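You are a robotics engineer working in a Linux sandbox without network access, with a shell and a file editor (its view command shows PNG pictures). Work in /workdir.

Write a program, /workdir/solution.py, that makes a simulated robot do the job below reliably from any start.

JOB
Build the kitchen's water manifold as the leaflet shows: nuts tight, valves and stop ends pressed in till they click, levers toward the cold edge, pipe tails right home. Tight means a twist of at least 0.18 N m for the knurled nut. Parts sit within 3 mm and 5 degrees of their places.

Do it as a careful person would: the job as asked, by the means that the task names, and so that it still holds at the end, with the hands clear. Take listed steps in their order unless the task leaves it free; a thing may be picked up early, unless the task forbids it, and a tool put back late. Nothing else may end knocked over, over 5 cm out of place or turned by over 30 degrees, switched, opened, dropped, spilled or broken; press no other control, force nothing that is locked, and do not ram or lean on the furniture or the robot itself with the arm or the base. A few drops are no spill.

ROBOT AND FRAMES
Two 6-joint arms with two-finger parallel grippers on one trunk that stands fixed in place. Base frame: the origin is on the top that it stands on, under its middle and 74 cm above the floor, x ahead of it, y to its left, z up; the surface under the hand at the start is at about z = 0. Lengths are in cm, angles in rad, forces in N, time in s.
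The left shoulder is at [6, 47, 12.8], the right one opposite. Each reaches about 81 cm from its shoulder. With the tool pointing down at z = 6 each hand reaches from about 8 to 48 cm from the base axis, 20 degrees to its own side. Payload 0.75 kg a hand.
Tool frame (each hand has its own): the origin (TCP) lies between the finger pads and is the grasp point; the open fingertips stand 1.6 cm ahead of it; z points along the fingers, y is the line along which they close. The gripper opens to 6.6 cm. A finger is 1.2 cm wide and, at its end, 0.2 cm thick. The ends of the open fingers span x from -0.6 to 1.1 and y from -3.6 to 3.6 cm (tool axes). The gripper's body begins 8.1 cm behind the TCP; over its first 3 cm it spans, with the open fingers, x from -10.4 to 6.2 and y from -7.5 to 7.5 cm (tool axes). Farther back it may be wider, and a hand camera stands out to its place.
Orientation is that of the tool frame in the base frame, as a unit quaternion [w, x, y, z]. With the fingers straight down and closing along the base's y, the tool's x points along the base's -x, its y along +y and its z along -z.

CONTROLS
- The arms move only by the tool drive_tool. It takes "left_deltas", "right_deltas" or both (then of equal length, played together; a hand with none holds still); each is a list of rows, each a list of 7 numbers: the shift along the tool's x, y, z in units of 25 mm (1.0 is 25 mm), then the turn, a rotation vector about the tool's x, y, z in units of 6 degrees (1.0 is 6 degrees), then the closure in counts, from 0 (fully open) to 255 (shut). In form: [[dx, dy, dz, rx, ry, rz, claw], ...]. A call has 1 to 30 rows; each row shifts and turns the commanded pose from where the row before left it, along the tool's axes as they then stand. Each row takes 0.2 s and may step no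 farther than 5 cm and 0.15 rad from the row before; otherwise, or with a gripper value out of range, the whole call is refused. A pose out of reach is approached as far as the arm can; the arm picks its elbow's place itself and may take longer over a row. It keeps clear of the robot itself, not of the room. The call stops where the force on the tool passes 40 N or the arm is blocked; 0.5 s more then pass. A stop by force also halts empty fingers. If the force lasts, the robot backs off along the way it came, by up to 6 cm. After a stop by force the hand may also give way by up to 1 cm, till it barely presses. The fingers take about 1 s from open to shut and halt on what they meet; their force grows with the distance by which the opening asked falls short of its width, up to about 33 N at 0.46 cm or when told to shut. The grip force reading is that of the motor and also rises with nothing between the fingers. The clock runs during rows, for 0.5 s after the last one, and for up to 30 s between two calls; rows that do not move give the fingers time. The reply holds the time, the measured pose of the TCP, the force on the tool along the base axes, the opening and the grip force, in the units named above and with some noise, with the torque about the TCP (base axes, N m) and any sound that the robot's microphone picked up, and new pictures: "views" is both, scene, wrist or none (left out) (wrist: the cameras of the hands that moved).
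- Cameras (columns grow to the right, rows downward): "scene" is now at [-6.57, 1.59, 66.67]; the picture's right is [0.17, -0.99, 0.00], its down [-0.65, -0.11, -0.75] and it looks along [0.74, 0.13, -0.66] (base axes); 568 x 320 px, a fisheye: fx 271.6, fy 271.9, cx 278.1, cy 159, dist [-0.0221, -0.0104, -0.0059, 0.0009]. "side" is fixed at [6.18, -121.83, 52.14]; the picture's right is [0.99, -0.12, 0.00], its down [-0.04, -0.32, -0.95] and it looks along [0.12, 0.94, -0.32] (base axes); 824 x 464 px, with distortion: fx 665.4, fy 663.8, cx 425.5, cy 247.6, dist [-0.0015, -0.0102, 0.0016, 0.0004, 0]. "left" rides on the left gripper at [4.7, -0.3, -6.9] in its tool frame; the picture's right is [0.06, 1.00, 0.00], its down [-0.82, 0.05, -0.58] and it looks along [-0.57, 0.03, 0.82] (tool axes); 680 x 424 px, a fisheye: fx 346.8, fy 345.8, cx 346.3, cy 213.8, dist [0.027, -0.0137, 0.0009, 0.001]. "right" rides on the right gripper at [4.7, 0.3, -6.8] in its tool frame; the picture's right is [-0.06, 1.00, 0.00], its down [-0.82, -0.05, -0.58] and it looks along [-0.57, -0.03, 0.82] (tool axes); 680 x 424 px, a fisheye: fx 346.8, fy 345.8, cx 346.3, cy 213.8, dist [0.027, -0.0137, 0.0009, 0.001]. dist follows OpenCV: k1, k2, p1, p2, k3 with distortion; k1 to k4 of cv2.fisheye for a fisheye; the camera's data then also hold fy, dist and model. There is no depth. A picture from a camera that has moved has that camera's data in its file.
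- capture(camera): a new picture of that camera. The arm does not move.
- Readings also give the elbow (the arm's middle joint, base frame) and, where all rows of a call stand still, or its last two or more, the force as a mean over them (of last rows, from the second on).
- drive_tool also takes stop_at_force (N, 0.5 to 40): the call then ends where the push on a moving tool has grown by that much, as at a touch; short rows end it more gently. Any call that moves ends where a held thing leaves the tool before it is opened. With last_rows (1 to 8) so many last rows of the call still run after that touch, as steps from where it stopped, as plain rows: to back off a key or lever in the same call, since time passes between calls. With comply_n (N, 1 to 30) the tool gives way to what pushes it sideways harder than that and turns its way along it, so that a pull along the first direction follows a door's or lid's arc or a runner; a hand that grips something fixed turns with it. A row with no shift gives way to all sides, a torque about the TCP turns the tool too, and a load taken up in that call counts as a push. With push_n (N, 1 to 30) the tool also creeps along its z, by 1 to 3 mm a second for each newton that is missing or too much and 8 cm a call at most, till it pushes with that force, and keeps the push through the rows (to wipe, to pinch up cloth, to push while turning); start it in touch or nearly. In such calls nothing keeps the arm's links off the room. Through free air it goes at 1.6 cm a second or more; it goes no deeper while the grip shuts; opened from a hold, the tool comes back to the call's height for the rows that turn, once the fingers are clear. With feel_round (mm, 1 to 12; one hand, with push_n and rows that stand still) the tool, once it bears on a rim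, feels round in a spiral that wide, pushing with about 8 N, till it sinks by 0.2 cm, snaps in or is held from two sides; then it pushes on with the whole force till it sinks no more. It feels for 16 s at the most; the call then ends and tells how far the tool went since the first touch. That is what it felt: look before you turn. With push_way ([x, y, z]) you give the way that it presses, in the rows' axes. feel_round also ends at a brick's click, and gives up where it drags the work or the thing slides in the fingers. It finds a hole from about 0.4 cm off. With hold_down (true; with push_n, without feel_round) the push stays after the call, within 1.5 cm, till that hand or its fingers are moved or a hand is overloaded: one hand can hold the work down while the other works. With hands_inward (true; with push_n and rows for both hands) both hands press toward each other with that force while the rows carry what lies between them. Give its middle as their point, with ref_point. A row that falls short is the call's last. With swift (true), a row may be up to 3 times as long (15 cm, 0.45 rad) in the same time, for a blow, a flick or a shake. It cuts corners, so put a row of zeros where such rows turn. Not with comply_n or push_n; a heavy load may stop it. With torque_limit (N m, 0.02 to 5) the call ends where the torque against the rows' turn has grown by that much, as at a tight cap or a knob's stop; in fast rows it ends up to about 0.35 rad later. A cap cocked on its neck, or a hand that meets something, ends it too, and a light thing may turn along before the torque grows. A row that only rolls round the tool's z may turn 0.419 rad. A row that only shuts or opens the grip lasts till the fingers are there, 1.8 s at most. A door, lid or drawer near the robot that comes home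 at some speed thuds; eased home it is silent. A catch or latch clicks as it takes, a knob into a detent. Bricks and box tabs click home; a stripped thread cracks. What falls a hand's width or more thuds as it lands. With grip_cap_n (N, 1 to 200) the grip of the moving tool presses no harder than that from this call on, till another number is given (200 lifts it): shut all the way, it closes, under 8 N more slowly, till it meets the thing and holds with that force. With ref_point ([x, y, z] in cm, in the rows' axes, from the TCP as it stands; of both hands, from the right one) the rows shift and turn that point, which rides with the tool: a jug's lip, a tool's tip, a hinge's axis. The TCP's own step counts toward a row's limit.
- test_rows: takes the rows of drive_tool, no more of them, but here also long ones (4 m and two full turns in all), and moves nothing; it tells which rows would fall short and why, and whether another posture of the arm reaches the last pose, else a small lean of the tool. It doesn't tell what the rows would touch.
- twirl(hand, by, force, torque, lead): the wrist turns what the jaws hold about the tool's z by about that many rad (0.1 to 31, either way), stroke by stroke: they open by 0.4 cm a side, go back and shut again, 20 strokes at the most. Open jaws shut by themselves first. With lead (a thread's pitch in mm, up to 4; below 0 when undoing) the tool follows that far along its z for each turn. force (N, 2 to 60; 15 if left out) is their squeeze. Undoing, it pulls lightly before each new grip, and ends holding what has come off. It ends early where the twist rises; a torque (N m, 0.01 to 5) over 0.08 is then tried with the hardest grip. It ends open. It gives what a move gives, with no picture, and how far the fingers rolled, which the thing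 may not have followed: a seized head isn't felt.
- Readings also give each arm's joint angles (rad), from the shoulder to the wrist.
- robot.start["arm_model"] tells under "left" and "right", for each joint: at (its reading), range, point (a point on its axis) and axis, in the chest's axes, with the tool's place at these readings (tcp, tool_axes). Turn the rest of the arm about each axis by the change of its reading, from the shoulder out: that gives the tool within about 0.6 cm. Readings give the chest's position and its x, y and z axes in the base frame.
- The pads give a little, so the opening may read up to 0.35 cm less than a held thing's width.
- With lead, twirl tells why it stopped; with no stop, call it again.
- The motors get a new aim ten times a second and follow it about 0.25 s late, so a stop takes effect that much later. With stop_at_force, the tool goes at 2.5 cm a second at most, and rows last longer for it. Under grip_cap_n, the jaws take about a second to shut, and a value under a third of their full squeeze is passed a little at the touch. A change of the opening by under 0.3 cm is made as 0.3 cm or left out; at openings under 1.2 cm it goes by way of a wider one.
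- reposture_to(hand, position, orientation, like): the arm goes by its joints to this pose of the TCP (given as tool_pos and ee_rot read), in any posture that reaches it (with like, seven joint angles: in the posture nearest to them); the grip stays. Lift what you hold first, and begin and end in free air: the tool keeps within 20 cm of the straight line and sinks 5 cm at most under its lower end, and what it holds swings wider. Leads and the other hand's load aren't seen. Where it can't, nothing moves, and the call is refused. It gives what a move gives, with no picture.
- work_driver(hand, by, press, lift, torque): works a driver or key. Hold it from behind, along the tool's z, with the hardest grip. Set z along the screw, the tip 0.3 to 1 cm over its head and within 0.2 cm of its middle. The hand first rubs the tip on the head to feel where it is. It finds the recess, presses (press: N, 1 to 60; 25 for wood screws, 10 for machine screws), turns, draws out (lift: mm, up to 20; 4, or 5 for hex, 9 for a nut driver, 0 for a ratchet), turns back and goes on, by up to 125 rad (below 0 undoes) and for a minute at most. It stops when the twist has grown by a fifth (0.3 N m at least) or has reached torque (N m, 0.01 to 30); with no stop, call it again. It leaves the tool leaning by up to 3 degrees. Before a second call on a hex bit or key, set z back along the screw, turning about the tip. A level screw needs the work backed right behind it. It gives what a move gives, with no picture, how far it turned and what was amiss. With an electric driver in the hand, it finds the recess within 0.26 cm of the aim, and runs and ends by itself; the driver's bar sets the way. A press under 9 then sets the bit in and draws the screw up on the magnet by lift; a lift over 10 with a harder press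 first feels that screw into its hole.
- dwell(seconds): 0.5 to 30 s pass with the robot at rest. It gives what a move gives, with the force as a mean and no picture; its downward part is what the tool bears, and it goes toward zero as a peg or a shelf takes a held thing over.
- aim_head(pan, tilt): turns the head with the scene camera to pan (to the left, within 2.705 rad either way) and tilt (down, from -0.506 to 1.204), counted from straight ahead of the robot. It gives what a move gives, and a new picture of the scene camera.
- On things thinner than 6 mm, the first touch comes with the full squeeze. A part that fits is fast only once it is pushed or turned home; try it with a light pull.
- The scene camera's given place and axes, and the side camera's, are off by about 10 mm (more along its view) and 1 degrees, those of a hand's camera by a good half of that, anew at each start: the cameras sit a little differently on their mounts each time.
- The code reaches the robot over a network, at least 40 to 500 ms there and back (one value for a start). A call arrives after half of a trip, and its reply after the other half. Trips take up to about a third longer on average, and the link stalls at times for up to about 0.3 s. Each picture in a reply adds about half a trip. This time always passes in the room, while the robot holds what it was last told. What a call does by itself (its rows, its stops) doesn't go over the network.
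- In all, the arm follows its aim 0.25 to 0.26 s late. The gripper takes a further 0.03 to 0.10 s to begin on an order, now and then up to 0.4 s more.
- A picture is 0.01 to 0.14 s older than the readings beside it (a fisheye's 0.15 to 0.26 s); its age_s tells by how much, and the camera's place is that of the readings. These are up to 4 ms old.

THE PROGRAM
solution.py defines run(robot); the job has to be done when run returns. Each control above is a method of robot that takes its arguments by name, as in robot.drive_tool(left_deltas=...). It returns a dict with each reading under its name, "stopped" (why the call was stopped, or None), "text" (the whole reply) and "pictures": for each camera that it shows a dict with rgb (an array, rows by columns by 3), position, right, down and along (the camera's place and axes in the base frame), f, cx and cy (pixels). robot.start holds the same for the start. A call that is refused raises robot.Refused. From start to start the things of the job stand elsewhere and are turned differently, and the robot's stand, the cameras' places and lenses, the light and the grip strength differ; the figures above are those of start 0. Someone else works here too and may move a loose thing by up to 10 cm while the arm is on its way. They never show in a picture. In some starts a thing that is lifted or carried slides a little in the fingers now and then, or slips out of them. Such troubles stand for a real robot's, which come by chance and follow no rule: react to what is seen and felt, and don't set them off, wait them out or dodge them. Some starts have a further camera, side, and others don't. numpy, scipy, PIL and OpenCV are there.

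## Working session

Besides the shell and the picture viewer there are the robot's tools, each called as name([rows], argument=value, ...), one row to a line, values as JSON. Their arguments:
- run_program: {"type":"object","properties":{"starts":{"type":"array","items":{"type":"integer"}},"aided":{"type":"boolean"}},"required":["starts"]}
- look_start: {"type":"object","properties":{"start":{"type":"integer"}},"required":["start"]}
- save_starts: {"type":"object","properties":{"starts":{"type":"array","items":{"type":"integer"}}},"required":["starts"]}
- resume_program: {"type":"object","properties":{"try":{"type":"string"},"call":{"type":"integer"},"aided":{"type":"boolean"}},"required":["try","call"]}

Start 0 reads:
time: 0.0
left_tool_pos: [34.49, 8.34, 21.18]
left_ee_rot: [-0.004, 0.0, 1.0, 0.005]
left_force: [0.3, -1.1, 0.2]
left_wrist_torque: [0.02, 0.02, -0.03]
left_opening: 6.61
left_grasp_force: 0.1
left_joint angles: [0.937, 0.454, 0.0, 0.983, 0.0, 1.717, 0.935]
left_elbow: [17.0, 32.09, 37.1]
right_tool_pos: [38.92, -33.83, 27.05]
right_ee_rot: [-0.004, -0.001, 1.0, -0.003]
right_force: [0.2, -0.1, 0.8]
right_wrist_torque: [0.0, 0.02, 0.02]
right_opening: 6.61
right_grasp_force: 0.1
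right_joint angles: [0.382, -0.002, 0.0, 1.431, -0.003, 1.721, 0.379]
right_elbow: [11.48, -44.8, 42.81]
chest position: [-0.0, 0.0, 12.8]
chest axes: [[1.0, 0.0, 0.0], [0.0, 1.0, 0.0], [0.0, 0.0, 1.0]]
head pan, tilt: [0.168, 0.717]
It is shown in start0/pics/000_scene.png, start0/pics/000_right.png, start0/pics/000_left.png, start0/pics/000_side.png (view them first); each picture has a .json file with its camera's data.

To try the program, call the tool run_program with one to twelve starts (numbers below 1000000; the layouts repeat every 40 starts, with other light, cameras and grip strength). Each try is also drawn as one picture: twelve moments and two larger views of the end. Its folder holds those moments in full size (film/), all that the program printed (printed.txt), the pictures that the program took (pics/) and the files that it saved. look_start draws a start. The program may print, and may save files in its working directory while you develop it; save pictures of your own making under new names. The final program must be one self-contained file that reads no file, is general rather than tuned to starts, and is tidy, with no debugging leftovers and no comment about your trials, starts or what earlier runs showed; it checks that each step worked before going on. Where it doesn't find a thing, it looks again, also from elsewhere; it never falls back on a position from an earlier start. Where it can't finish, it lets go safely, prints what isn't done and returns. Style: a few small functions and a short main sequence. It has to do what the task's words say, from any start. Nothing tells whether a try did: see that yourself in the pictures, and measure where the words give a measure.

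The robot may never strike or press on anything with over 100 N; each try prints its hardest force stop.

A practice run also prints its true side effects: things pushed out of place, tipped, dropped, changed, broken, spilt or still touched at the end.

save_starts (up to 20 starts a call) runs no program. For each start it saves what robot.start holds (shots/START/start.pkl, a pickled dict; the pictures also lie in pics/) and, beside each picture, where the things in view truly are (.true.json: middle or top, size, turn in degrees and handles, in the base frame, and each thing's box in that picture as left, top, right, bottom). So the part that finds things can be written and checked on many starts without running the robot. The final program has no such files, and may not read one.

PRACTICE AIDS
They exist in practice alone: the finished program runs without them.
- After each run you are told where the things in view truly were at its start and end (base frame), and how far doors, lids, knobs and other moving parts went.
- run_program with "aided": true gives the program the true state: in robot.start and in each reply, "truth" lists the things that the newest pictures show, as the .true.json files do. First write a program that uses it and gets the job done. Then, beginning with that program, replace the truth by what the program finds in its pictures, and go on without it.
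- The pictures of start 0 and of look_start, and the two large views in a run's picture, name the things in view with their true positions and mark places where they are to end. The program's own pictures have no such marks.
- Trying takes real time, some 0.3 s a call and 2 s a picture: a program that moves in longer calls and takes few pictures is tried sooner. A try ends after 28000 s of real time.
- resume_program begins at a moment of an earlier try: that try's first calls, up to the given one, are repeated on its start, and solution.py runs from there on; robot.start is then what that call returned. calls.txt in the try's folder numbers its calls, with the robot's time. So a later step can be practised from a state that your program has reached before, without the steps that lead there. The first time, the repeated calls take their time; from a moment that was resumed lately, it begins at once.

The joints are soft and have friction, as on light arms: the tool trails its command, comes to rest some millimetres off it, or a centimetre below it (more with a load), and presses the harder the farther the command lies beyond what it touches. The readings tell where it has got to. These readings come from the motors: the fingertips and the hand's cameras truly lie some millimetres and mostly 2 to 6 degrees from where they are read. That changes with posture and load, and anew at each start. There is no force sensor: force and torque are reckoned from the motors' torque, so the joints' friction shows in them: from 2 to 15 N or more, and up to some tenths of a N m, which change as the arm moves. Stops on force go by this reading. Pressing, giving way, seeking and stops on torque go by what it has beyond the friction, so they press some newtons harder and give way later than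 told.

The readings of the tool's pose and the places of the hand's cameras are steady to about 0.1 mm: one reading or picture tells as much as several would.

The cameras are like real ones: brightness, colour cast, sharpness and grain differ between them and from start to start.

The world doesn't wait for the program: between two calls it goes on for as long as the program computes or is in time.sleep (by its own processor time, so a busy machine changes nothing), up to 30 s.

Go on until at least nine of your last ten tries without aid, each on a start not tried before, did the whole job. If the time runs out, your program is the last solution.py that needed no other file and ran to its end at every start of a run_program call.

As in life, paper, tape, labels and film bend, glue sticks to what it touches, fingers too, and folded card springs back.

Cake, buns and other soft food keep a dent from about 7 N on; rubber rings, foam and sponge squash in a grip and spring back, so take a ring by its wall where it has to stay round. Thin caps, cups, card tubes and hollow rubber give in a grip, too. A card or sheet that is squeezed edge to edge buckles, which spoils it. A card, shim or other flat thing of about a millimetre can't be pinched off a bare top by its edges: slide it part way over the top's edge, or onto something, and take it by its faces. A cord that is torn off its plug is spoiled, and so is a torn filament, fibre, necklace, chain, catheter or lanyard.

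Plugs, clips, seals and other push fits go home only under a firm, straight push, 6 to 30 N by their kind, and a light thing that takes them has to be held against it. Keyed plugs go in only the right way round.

```bash
cd /workdir; ls -laR . | head -60; for f in start0/pics/*.json; do echo $f; cat $f; echo; done; nproc; free -g; python3 -V; pip list 2>/dev/null | head -50
```

```text
.:
total 16
drwxr-xr-x  4 agent agent 4096 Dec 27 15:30 .
drwxr-xr-x 22 root  root  4096 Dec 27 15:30 ..
drwxr-xr-x  2 agent agent 4096 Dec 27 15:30 pics
drwxr-xr-x  3 agent agent 4096 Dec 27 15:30 start0

./pics:
total 8
drwxr-xr-x 2 agent agent 4096 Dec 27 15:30 .
drwxr-xr-x 4 agent agent 4096 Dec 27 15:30 ..

./start0:
total 12
drwxr-xr-x 3 agent agent 4096 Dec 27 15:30 .
drwxr-xr-x 4 agent agent 4096 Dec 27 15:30 ..
drwxr-xr-x 2 agent agent 4096 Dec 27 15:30 pics

./start0/pics:
total 1784
drwxr-xr-x 2 agent agent   4096 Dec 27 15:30 .
drwxr-xr-x 3 agent agent   4096 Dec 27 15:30 ..
-rw-r--r-- 1 agent agent    267 Jan  1  1970 000_left.json
-rw-r--r-- 1 agent agent 413696 Jan  1  1970 000_left.png
-rw-r--r-- 1 agent agent    272 Jan  1  1970 000_right.json
-rw-r--r-- 1 agent agent 418960 Jan  1  1970 000_right.png
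-rw-r--r-- 1 agent agent    272 Jan  1  1970 000_scene.json
-rw-r--r-- 1 agent agent 321363 Jan  1  1970 000_scene.png
-rw-r--r-- 1 agent agent    274 Jan  1  1970 000_side.json
-rw-r--r-- 1 agent agent 641100 Jan  1  1970 000_side.png
start0/pics/000_left.json
{"position": [29.79, 7.96, 27.93], "right": [-0.0596, 0.9981, 0.0105], "down": [0.8201, 0.0429, 0.5706], "along": [0.5691, 0.0427, -0.8212], "f": 346.8, "cx": 346.3, "cy": 213.8, "fy": 345.8, "dist": [0.027, -0.0137, 0.0009, 0.001], "model": "fisheye", "age_s": 0.17}
start0/pics/000_right.json
{"position": [34.25, -33.51, 33.88], "right": [0.0588, 0.9983, -0.0068], "down": [0.8201, -0.0444, 0.5705], "along": [0.5692, -0.0391, -0.8213], "f": 346.8, "cx": 346.3, "cy": 213.8, "fy": 345.8, "dist": [0.027, -0.0137, 0.0009, 0.001], "model": "fisheye", "age_s": 0.203}
start0/pics/000_scene.json
{"position": [-6.57, 1.59, 66.67], "right": [0.1664, -0.9861, 0.0], "down": [-0.6484, -0.1094, -0.7534], "along": [0.7429, 0.1254, -0.6576], "f": 271.6, "cx": 278.1, "cy": 159.0, "fy": 271.9, "dist": [-0.0221, -0.0104, -0.0059, 0.0009], "model": "fisheye", "age_s": 0.199}
start0/pics/000_side.json
{"position": [6.18, -121.83, 52.14], "right": [0.9924, -0.1235, 0.0], "down": [-0.0395, -0.3173, -0.9475], "along": [0.117, 0.9403, -0.3198], "f": 665.4, "cx": 425.5, "cy": 247.6, "fy": 663.8, "dist": [-0.0015, -0.0102, 0.0016, 0.0004, 0], "model": "radial", "age_s": 0.112}
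2
               total        used        free      shared  buff/cache   available
Mem:               3           0           3           0           0           3
Swap:              0           0           0
Python 3.13.15
```

View /workdir/start0/pics/000_scene.png

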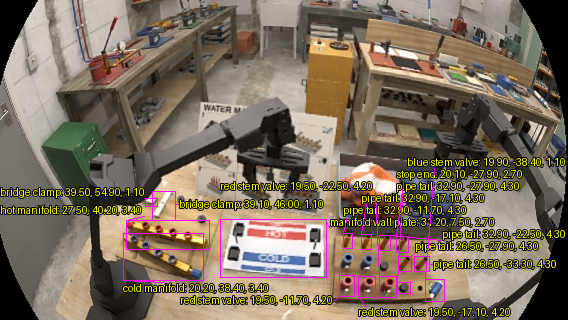

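View /workdir/start0/pics/000_right.png

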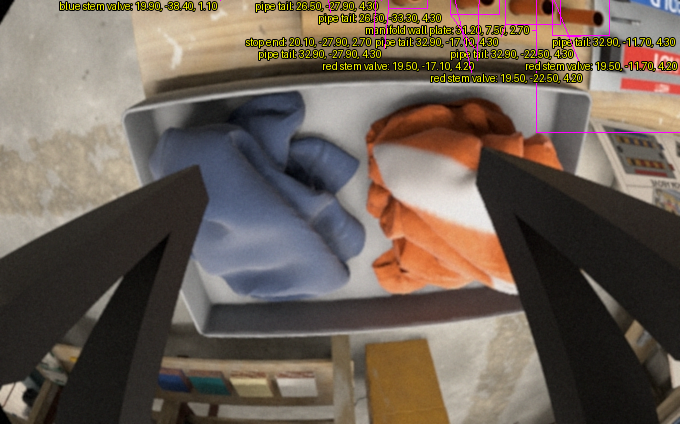

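View /workdir/start0/pics/000_left.png

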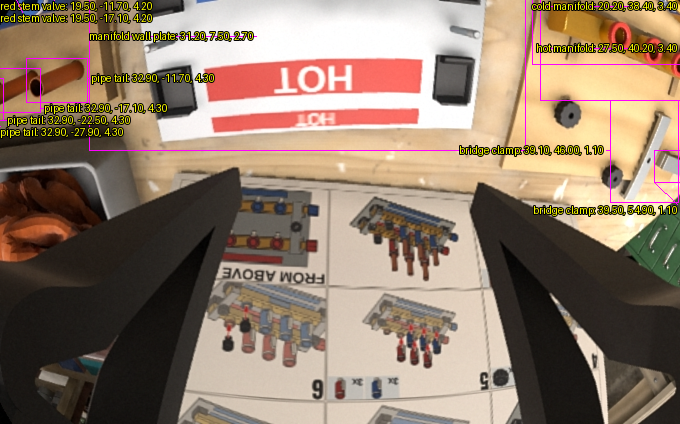

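View /workdir/start0/pics/000_side.png

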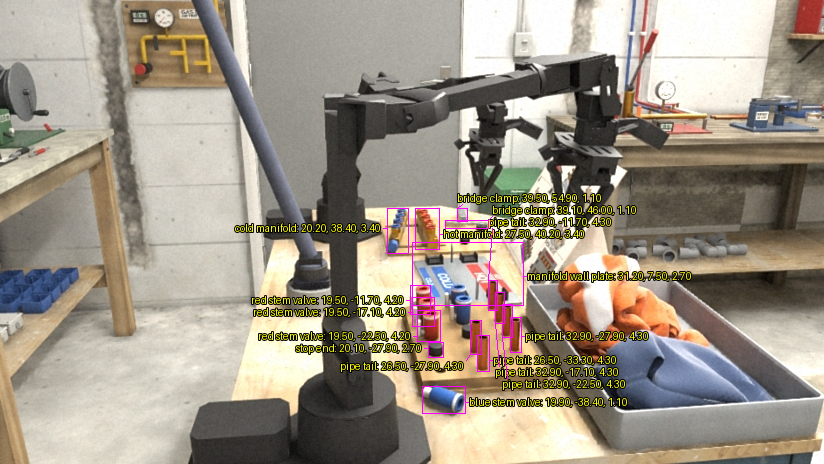

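save_starts(starts=[0,1,2,3,4,5,6,7,8,9,10,11,12,13,14,15,16,17,18,19])

```text
shots/0: start.pkl, pics/000_scene.true.json, pics/000_right.true.json, pics/000_left.true.json, pics/000_side.true.json
shots/1: start.pkl, pics/000_scene.true.json, pics/000_right.true.json, pics/000_left.true.json, pics/000_side.true.json
shots/2: start.pkl, pics/000_scene.true.json, pics/000_right.true.json, pics/000_left.true.json, pics/000_side.true.json
shots/3: start.pkl, pics/000_scene.true.json, pics/000_right.true.json, pics/000_left.true.json, pics/000_side.true.json
shots/4: start.pkl, pics/000_scene.true.json, pics/000_right.true.json, pics/000_left.true.json, pics/000_side.true.json
shots/5: start.pkl, pics/000_scene.true.json, pics/000_right.true.json, pics/000_left.true.json, pics/000_side.true.json
shots/6: start.pkl, pics/000_scene.true.json, pics/000_right.true.json, pics/000_left.true.json, pics/000_side.true.json
shots/7: start.pkl, pics/000_scene.true.json, pics/000_right.true.json, pics/000_left.true.json, pics/000_side.true.json
shots/8: start.pkl, pics/000_scene.true.json, pics/000_right.true.json, pics/000_left.true.json, pics/000_side.true.json
shots/9: start.pkl, pics/000_scene.true.json, pics/000_right.true.json, pics/000_left.true.json, pics/000_side.true.json
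shots/10: start.pkl, pics/000_scene.true.json, pics/000_right.true.json, pics/000_left.true.json, pics/000_side.true.json
shots/11: start.pkl, pics/000_scene.true.json, pics/000_right.true.json, pics/000_left.true.json, pics/000_side.true.json
shots/12: start.pkl, pics/000_scene.true.json, pics/000_right.true.json, pics/000_left.true.json, pics/000_side.true.json
shots/13: start.pkl, pics/000_scene.true.json, pics/000_right.true.json, pics/000_left.true.json, pics/000_side.true.json
shots/14: start.pkl, pics/000_scene.true.json, pics/000_right.true.json, pics/000_left.true.json, pics/000_side.true.json
shots/15: start.pkl, pics/000_scene.true.json, pics/000_right.true.json, pics/000_left.true.json, pics/000_side.true.json
shots/16: start.pkl, pics/000_scene.true.json, pics/000_right.true.json, pics/000_left.true.json, pics/000_side.true.json
shots/17: start.pkl, pics/000_scene.true.json, pics/000_right.true.json, pics/000_left.true.json, pics/000_side.true.json
shots/18: start.pkl, pics/000_scene.true.json, pics/000_right.true.json, pics/000_left.true.json, pics/000_side.true.json
shots/19: start.pkl, pics/000_scene.true.json, pics/000_right.true.json, pics/000_left.true.json, pics/000_side.true.json
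```

look_start(start=1)

```text
time: 0.0
left_tool_pos: [33.75, 10.92, 24.29]
left_ee_rot: [-0.004, 0.001, 1.0, 0.006]
left_force: [0.0, -1.3, 0.5]
left_wrist_torque: [-0.01, 0.0, -0.05]
left_opening: 6.6
left_grasp_force: 0.0
left_joint angles: [0.915, 0.367, 0.0, 1.016, 0.0, 1.773, 0.913]
left_elbow: [15.99, 34.09, 38.7]
right_tool_pos: [29.77, -19.17, 30.73]
right_ee_rot: [-0.004, -0.001, 1.0, -0.003]
right_force: [0.2, -0.6, 0.4]
right_wrist_torque: [0.04, 0.0, -0.02]
right_opening: 6.6
right_grasp_force: 0.0
right_joint angles: [0.862, 0.07, 0.0, 1.218, 0.003, 1.864, 0.86]
right_elbow: [11.2, -40.91, 42.29]
chest position: [0.01, -0.0, 12.82]
chest axes: [[1.0, -0.0004, 0.0], [0.0004, 1.0, 0.0], [0.0, 0.0, 1.0]]
head pan, tilt: [-0.054, 0.771]
pictures: runs/002_start1/pics/000_scene.png, runs/002_start1/pics/000_right.png, runs/002_start1/pics/000_left.png, runs/002_start1/pics/000_side.png
```

```bash
cd /workdir; ls shots/0 shots/0/pics; cat shots/0/pics/000_scene.true.json; echo; cat shots/0/pics/000_left.true.json; python3 -c "
import pickle
s=pickle.load(open('shots/0/start.pkl','rb'))
for k,v in s.items():
    if k!='pictures': print(k, v)
for k,v in s['pictures'].items(): print(k, {a:(b if a!='rgb' else b.shape) for a,b in v.items()})
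"; python3 -c "
import cv2, scipy, numpy, PIL; print(cv2.__version__, scipy.__version__, numpy.__version__, PIL.__version__)
import importlib
for m in ['matplotlib','torch','sklearn','skimage','numba']:
    try: importlib.import_module(m); print(m,'ok')
    except Exception as e: print(m,'no')
"; which gcc g++ cc
```

```text
shots/0:
pics
start.pkl

shots/0/pics:
000_left.json
000_left.png
000_left.true.json
000_right.json
000_right.png
000_right.true.json
000_scene.json
000_scene.png
000_scene.true.json
000_side.json
000_side.png
000_side.true.json
{"time_s": 0.0, "things": [{"name": "manifold wall plate", "centre": [31.2, 7.5, 2.7], "size": [27.0, 17.0, 5.4], "yaw": -86.0, "tilt": 0, "foot_top_z": [0.0, 5.4], "box": [220, 219, 326, 277]}, {"name": "hot manifold", "centre": [27.5, 40.2, 3.4], "size": [27.3, 2.6, 4.3], "yaw": -90.0, "tilt": 0, "foot_top_z": [1.2, 5.5], "box": [126, 220, 209, 249]}, {"name": "cold manifold", "centre": [20.2, 38.4, 3.4], "size": [27.3, 2.6, 4.3], "yaw": 79.0, "tilt": 0, "foot_top_z": [1.2, 5.5], "box": [123, 233, 203, 280]}, {"name": "pipe tail", "centre": [26.5, -27.9, 4.3], "size": [1.5, 1.5, 7.0], "yaw": -180.0, "tilt": 0, "foot_top_z": [0.8, 7.8], "box": [398, 256, 411, 271]}, {"name": "pipe tail", "centre": [26.5, -33.3, 4.3], "size": [1.5, 1.5, 7.0], "yaw": -180.0, "tilt": 0, "foot_top_z": [0.8, 7.8], "box": [414, 256, 429, 271]}, {"name": "pipe tail", "centre": [32.9, -11.7, 4.3], "size": [1.5, 1.5, 7.0], "yaw": -180.0, "tilt": 0, "foot_top_z": [0.8, 7.8], "box": [343, 233, 352, 248]}, {"name": "pipe tail", "centre": [32.9, -17.1, 4.3], "size": [1.5, 1.5, 7.0], "yaw": -180.0, "tilt": 0, "foot_top_z": [0.8, 7.8], "box": [361, 234, 371, 249]}, {"name": "pipe tail", "centre": [32.9, -22.5, 4.3], "size": [1.5, 1.5, 7.0], "yaw": -180.0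, "tilt": 0, "foot_top_z": [0.8, 7.8], "box": [379, 235, 390, 250]}, {"name": "pipe tail", "centre": [32.9, -27.9, 4.3], "size": [1.5, 1.5, 7.0], "yaw": -180.0, "tilt": 0, "foot_top_z": [0.8, 7.8], "box": [396, 236, 408, 252]}, {"name": "bridge clamp", "centre": [39.1, 46.0, 1.1], "size": [11.6, 2.0, 1.4], "yaw": -179.0, "tilt": 4, "foot_top_z": [0.0, 2.2], "box": [152, 191, 175, 220]}, {"name": "bridge clamp", "centre": [39.5, 54.9, 1.1], "size": [11.6, 2.0, 1.4], "yaw": -96.0, "tilt": 4, "foot_top_z": [0.0, 2.2], "box": [145, 198, 157, 206]}, {"name": "red stem valve", "centre": [19.5, -11.7, 4.2], "size": [2.6, 3.7, 6.0], "yaw": -90.0, "tilt": 0, "foot_top_z": [1.2, 7.2], "box": [339, 275, 354, 296]}, {"name": "red stem valve", "centre": [19.5, -17.1, 4.2], "size": [2.6, 3.7, 6.0], "yaw": -90.0, "tilt": 0, "foot_top_z": [1.2, 7.2], "box": [358, 276, 375, 297]}, {"name": "red stem valve", "centre": [19.5, -22.5, 4.2], "size": [2.6, 3.7, 6.0], "yaw": -90.0, "tilt": 0, "foot_top_z": [1.2, 7.2], "box": [379, 276, 396, 297]}, {"name": "stop end", "centre": [20.1, -27.9, 2.7], "size": [2.4, 2.4, 3.0], "yaw": -180.0, "tilt": 0, "foot_top_z": [1.2, 4.2], "box": [397, 282, 410, 293]}, {"name": "blue stem valve", "centre": [19.9, -38.4, 1.1], "size": [2.6, 3.7, 6.0], "yaw": 49.0, "tilt": 90, "foot_top_z": [-0.8, 3.0], "box": [425, 279, 444, 301]}]}
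{"time_s": 0.0, "things": [{"name": "manifold wall plate", "centre": [31.2, 7.5, 2.7], "size": [27.0, 17.0, 5.4], "yaw": -86.0, "tilt": 0, "foot_top_z": [0.0, 5.4], "box": [89, -73, 525, 150]}, {"name": "hot manifold", "centre": [27.5, 40.2, 3.4], "size": [27.3, 2.6, 4.3], "yaw": -90.0, "tilt": 0, "foot_top_z": [1.2, 5.5], "box": [540, -4, 723, 100]}, {"name": "cold manifold", "centre": [20.2, 38.4, 3.4], "size": [27.3, 2.6, 4.3], "yaw": 79.0, "tilt": 0, "foot_top_z": [1.2, 5.5], "box": [532, -122, 727, 64]}, {"name": "pipe tail", "centre": [26.5, -27.9, 4.3], "size": [1.5, 1.5, 7.0], "yaw": -180.0, "tilt": 0, "foot_top_z": [0.8, 7.8]}, {"name": "pipe tail", "centre": [26.5, -33.3, 4.3], "size": [1.5, 1.5, 7.0], "yaw": -180.0, "tilt": 0, "foot_top_z": [0.8, 7.8]}, {"name": "pipe tail", "centre": [32.9, -11.7, 4.3], "size": [1.5, 1.5, 7.0], "yaw": -180.0, "tilt": 0, "foot_top_z": [0.8, 7.8], "box": [26, 58, 87, 102]}, {"name": "pipe tail", "centre": [32.9, -17.1, 4.3], "size": [1.5, 1.5, 7.0], "yaw": -180.0, "tilt": 0, "foot_top_z": [0.8, 7.8], "box": [-16, 68, 40, 112]}, {"name": "pipe tail", "centre": [32.9, -22.5, 4.3], "size": [1.5, 1.5, 7.0], "yaw": -180.0, "tilt": 0, "foot_top_z": [0.8, 7.8], "box": [-46, 78, 3, 120]}, {"name": "pipe tail", "centre": [32.9, -27.9, 4.3], "size": [1.5, 1.5, 7.0], "yaw": -180.0, "tilt": 0, "foot_top_z": [0.8, 7.8], "box": [-45, 88, -28, 113]}, {"name": "bridge clamp", "centre": [39.1, 46.0, 1.1], "size": [11.6, 2.0, 1.4], "yaw": -179.0, "tilt": 4, "foot_top_z": [0.0, 2.2], "box": [610, 100, 678, 202]}, {"name": "bridge clamp", "centre": [39.5, 54.9, 1.1], "size": [11.6, 2.0, 1.4], "yaw": -96.0, "tilt": 4, "foot_top_z": [0.0, 2.2], "box": [654, 150, 700, 182]}, {"name": "red stem valve", "centre": [19.5, -11.7, 4.2], "size": [2.6, 3.7,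 6.0], "yaw": -90.0, "tilt": 0, "foot_top_z": [1.2, 7.2], "box": [-3, -138, 112, -28]}, {"name": "red stem valve", "centre": [19.5, -17.1, 4.2], "size": [2.6, 3.7, 6.0], "yaw": -90.0, "tilt": 0, "foot_top_z": [1.2, 7.2], "box": [0, -88, 45, -35]}, {"name": "red stem valve", "centre": [19.5, -22.5, 4.2], "size": [2.6, 3.7, 6.0], "yaw": -90.0, "tilt": 0, "foot_top_z": [1.2, 7.2]}, {"name": "stop end", "centre": [20.1, -27.9, 2.7], "size": [2.4, 2.4, 3.0], "yaw": -180.0, "tilt": 0, "foot_top_z": [1.2, 4.2]}, {"name": "blue stem valve", "centre": [19.9, -38.4, 1.1], "size": [2.6, 3.7, 6.0], "yaw": 49.0, "tilt": 90, "foot_top_z": [-0.8, 3.0]}]}stopped None
text time: 0.0
left_tool_pos: [34.49, 8.34, 21.18]
left_ee_rot: [-0.004, 0.0, 1.0, 0.005]
left_force: [0.3, -1.1, 0.2]
left_wrist_torque: [0.02, 0.02, -0.03]
left_opening: 6.61
left_grasp_force: 0.1
left_joint angles: [0.937, 0.454, 0.0, 0.983, 0.0, 1.717, 0.935]
left_elbow: [17.0, 32.09, 37.1]
right_tool_pos: [38.92, -33.83, 27.05]
right_ee_rot: [-0.004, -0.001, 1.0, -0.003]
right_force: [0.2, -0.1, 0.8]
right_wrist_torque: [0.0, 0.02, 0.02]
right_opening: 6.61
right_grasp_force: 0.1
right_joint angles: [0.382, -0.002, 0.0, 1.431, -0.003, 1.721, 0.379]
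right_elbow: [11.48, -44.8, 42.81]
chest position: [-0.0, 0.0, 12.8]
chest axes: [[1.0, 0.0, 0.0], [0.0, 1.0, 0.0], [0.0, 0.0, 1.0]]
head pan, tilt: [0.168, 0.717]
time 0.0
left_tool_pos [34.49, 8.34, 21.18]
left_ee_rot [-0.004, 0.0, 1.0, 0.005]
left_force [0.3, -1.1, 0.2]
left_wrist_torque [0.02, 0.02, -0.03]
left_opening 6.61
left_grasp_force 0.1
left_joint angles [0.937, 0.454, 0.0, 0.983, 0.0, 1.717, 0.935]
left_elbow [17.0, 32.09, 37.1]
right_tool_pos [38.92, -33.83, 27.05]
right_ee_rot [-0.004, -0.001, 1.0, -0.003]
right_force [0.2, -0.1, 0.8]
right_wrist_torque [0.0, 0.02, 0.02]
right_opening 6.61
right_grasp_force 0.1
right_joint angles [0.382, -0.002, 0.0, 1.431, -0.003, 1.721, 0.379]
right_elbow [11.48, -44.8, 42.81]
chest position [-0.0, 0.0, 12.8]
chest axes [[1.0, 0.0, 0.0], [0.0, 1.0, 0.0], [0.0, 0.0, 1.0]]
head pan, tilt [0.168, 0.717]
arm_model {'left': {'at': [0.93637, 0.45431, 0.0, 0.98245, -0.00017, 1.71723, 0.93567], 'range': [[-3.05433, 3.05433], [-1.81514, 1.22173], [0.0, 0.0], [0.03491, 3.10669], [-3.05433, 3.05433], [-1.8326, 2.19911], [-3.05433, 3.05433]], 'point': [[6.0, 47.0, -4.8], [6.0, 47.0, 0.0], [6.0, 47.0, 0.0], [16.97, 32.09, 24.35], [28.72, 16.12, 27.02], [34.6, 8.14, 28.35], [34.52, 8.25, 17.88]], 'axis': [[0.0, 0.0, -1.0], [0.8054, 0.5927, 0.0], [0.0, 0.0, 0.0], [0.8054, 0.5927, 0.0], [-0.5874, 0.7982, -0.1335], [0.8054, 0.5927, 0.0001], [0.0074, -0.0102, 0.9999]], 'slides': [False, False, False, False, False, False, False], 'tcp': [34.46, 8.34, 8.38], 'tool_axes': [[-1.0, -0.0002, 0.0066], [-0.0001, 0.9999, 0.0102], [-0.0066, 0.0102, -0.9999]]}, 'right': {'at': [0.38153, -0.00122, 0.0, 1.43134, -0.00332, 1.72037, 0.37891], 'range': [[-3.05433, 3.05433], [-1.81514, 1.22173], [0.0, 0.0], [0.03491, 3.10669], [-3.05433, 3.05433], [-1.8326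, 2.19911], [-3.05433, 3.05433]], 'point': [[6.0, -47.0, -4.8], [6.0, -47.0, 0.0], [6.0, -47.0, 0.0], [11.49, -44.8, 30.01], [29.87, -37.42, 32.81], [39.06, -33.74, 34.21], [38.99, -33.8, 23.74]], 'axis': [[0.0, 0.0, 1.0], [-0.3724, 0.9281, 0.0], [0.0, 0.0, 0.0], [-0.3724, 0.9281, 0.0], [0.9189, 0.3687, 0.1401], [-0.3719, 0.9283, -0.0034], [-0.0071, -0.0064, -1.0]], 'slides': [False, False, False, False, False, False, False], 'tcp': [38.93, -33.86, 14.24], 'tool_axes': [[-1.0, -0.0013, 0.0063], [-0.0013, 1.0, -0.0064], [-0.0063, -0.0064, -1.0]]}}
scene {'position': array([-6.57,  1.59, 66.67]), 'right': array([ 0.1664, -0.9861,  0.    ]), 'down': array([-0.6484, -0.1094, -0.7534]), 'along': array([ 0.7429,  0.1254, -0.6576]), 'f': 271.6, 'cx': 278.1, 'cy': 159.0, 'fy': 271.9, 'dist': array([-0.0221, -0.0104, -0.0059,  0.0009]), 'model': 'fisheye', 'age_s': 0.199, 'rgb': (320, 568, 3)}
right {'position': array([ 34.25, -33.51,  33.88]), 'right': array([ 0.0588,  0.9983, -0.0068]), 'down': array([ 0.8201, -0.0444,  0.5705]), 'along': array([ 0.5692, -0.0391, -0.8213]), 'f': 346.8, 'cx': 346.3, 'cy': 213.8, 'fy': 345.8, 'dist': array([ 0.027 , -0.0137,  0.0009,  0.001 ]), 'model': 'fisheye', 'age_s': 0.203, 'rgb': (424, 680, 3)}
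left {'position': array([29.79,  7.96, 27.93]), 'right': array([-0.0596,  0.9981,  0.0105]), 'down': array([0.8201, 0.0429, 0.5706]), 'along': array([ 0.5691,  0.0427, -0.8212]), 'f': 346.8, 'cx': 346.3, 'cy': 213.8, 'fy': 345.8, 'dist': array([ 0.027 , -0.0137,  0.0009,  0.001 ]), 'model': 'fisheye', 'age_s': 0.17, 'rgb': (424, 680, 3)}
side {'position': array([   6.18, -121.83,   52.14]), 'right': array([ 0.9924, -0.1235,  0.    ]), 'down': array([-0.0395, -0.3173, -0.9475]), 'along': array([ 0.117 ,  0.9403, -0.3198]), 'f': 665.4, 'cx': 425.5, 'cy': 247.6, 'fy': 663.8, 'dist': array([-0.0015, -0.0102,  0.0016,  0.0004,  0.    ]), 'model': 'radial', 'age_s': 0.112, 'rgb': (464, 824, 3)}
4.12.0 1.16.1 2.3.5 12.3.0
matplotlib no
torch no
sklearn no
skimage no
numba nowhich: no gcc in (/usr/local/sbin:/usr/local/bin:/usr/sbin:/usr/bin:/sbin:/bin)
which: no g++ in (/usr/local/sbin:/usr/local/bin:/usr/sbin:/usr/bin:/sbin:/bin)
which: no cc in (/usr/local/sbin:/usr/local/bin:/usr/sbin:/usr/bin:/sbin:/bin)
```

View /workdir/runs/002_start1/pics/000_scene.png

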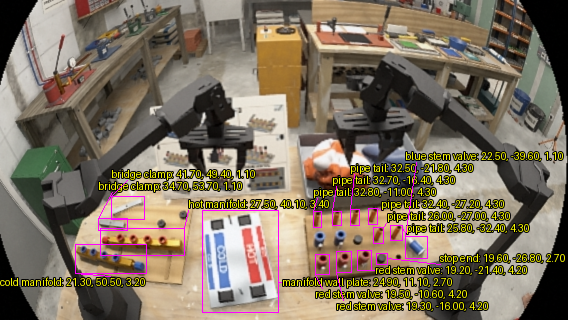

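View /workdir/runs/002_start1/pics/000_right.png

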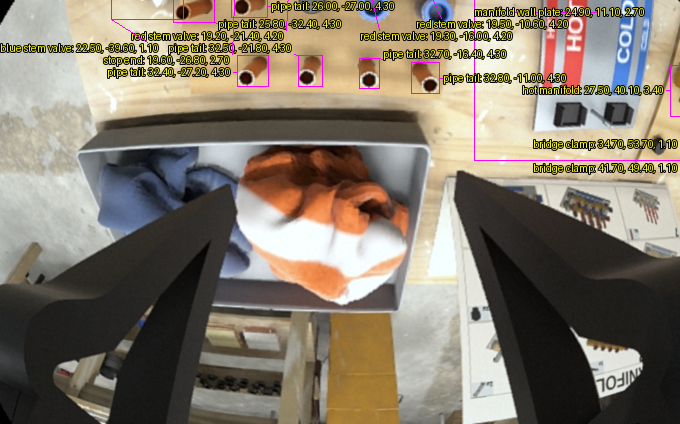

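View /workdir/runs/002_start1/pics/000_left.png

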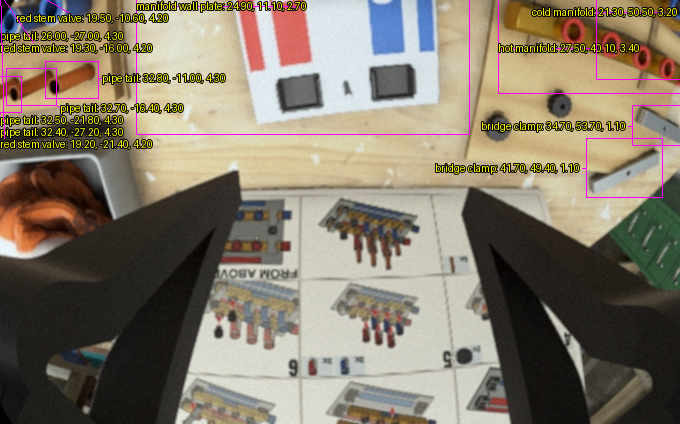

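save_starts(starts=[20,21,22,23,24,25,26,27,28,29,30,31,32,33,34,35,36,37,38,39])

```text
shots/20: start.pkl, pics/000_scene.true.json, pics/000_right.true.json, pics/000_left.true.json, pics/000_side.true.json
shots/21: start.pkl, pics/000_scene.true.json, pics/000_right.true.json, pics/000_left.true.json, pics/000_side.true.json
shots/22: start.pkl, pics/000_scene.true.json, pics/000_right.true.json, pics/000_left.true.json, pics/000_side.true.json
shots/23: start.pkl, pics/000_scene.true.json, pics/000_right.true.json, pics/000_left.true.json, pics/000_side.true.json
shots/24: start.pkl, pics/000_scene.true.json, pics/000_right.true.json, pics/000_left.true.json, pics/000_side.true.json
shots/25: start.pkl, pics/000_scene.true.json, pics/000_right.true.json, pics/000_left.true.json, pics/000_side.true.json
shots/26: start.pkl, pics/000_scene.true.json, pics/000_right.true.json, pics/000_left.true.json, pics/000_side.true.json
shots/27: start.pkl, pics/000_scene.true.json, pics/000_right.true.json, pics/000_left.true.json, pics/000_side.true.json
shots/28: start.pkl, pics/000_scene.true.json, pics/000_right.true.json, pics/000_left.true.json, pics/000_side.true.json
shots/29: start.pkl, pics/000_scene.true.json, pics/000_right.true.json, pics/000_left.true.json, pics/000_side.true.json
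shots/30: start.pkl, pics/000_scene.true.json, pics/000_right.true.json, pics/000_left.true.json, pics/000_side.true.json
shots/31: start.pkl, pics/000_scene.true.json, pics/000_right.true.json, pics/000_left.true.json, pics/000_side.true.json
shots/32: start.pkl, pics/000_scene.true.json, pics/000_right.true.json, pics/000_left.true.json, pics/000_side.true.json
shots/33: start.pkl, pics/000_scene.true.json, pics/000_right.true.json, pics/000_left.true.json, pics/000_side.true.json
shots/34: start.pkl, pics/000_scene.true.json, pics/000_right.true.json, pics/000_left.true.json, pics/000_side.true.json
shots/35: start.pkl, pics/000_scene.true.json, pics/000_right.true.json, pics/000_left.true.json, pics/000_side.true.json
shots/36: start.pkl, pics/000_scene.true.json, pics/000_right.true.json, pics/000_left.true.json, pics/000_side.true.json
shots/37: start.pkl, pics/000_scene.true.json, pics/000_right.true.json, pics/000_left.true.json, pics/000_side.true.json
shots/38: start.pkl, pics/000_scene.true.json, pics/000_right.true.json, pics/000_left.true.json, pics/000_side.true.json
shots/39: start.pkl, pics/000_scene.true.json, pics/000_right.true.json, pics/000_left.true.json, pics/000_side.true.json
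```

```bash
cd /workdir; mkdir -p dev out; cat > dev/mont.py <<'E'
import cv2, numpy as np, pickle, sys
def load(s): return pickle.load(open(f'/workdir/shots/{s}/start.pkl','rb'))
def mont(ims, cols):
    h=max(i.shape[0] for i in ims); w=max(i.shape[1] for i in ims)
    rows=(len(ims)+cols-1)//cols
    M=np.zeros((rows*h,cols*w,3),np.uint8)
    for k,i in enumerate(ims):
        M[k//cols*h:k//cols*h+i.shape[0],k%cols*w:k%cols*w+i.shape[1]]=i
    return M
if __name__=='__main__':
    for a in (0,10):
        ims=[]
        for s in range(a,a+10):
            im=load(s)['pictures']['scene']['rgb'][:,:,::-1][80:].copy()
            im=cv2.resize(im,None,fx=1.5,fy=1.5,interpolation=cv2.INTER_CUBIC)
            cv2.putText(im,str(s),(5,25),0,0.8,(0,255,0),2)
            ims.append(im)
        cv2.imwrite(f'/workdir/out/m{a}.png',mont(ims,2))
E
python3 dev/mont.py
```

```text
(no output)
```

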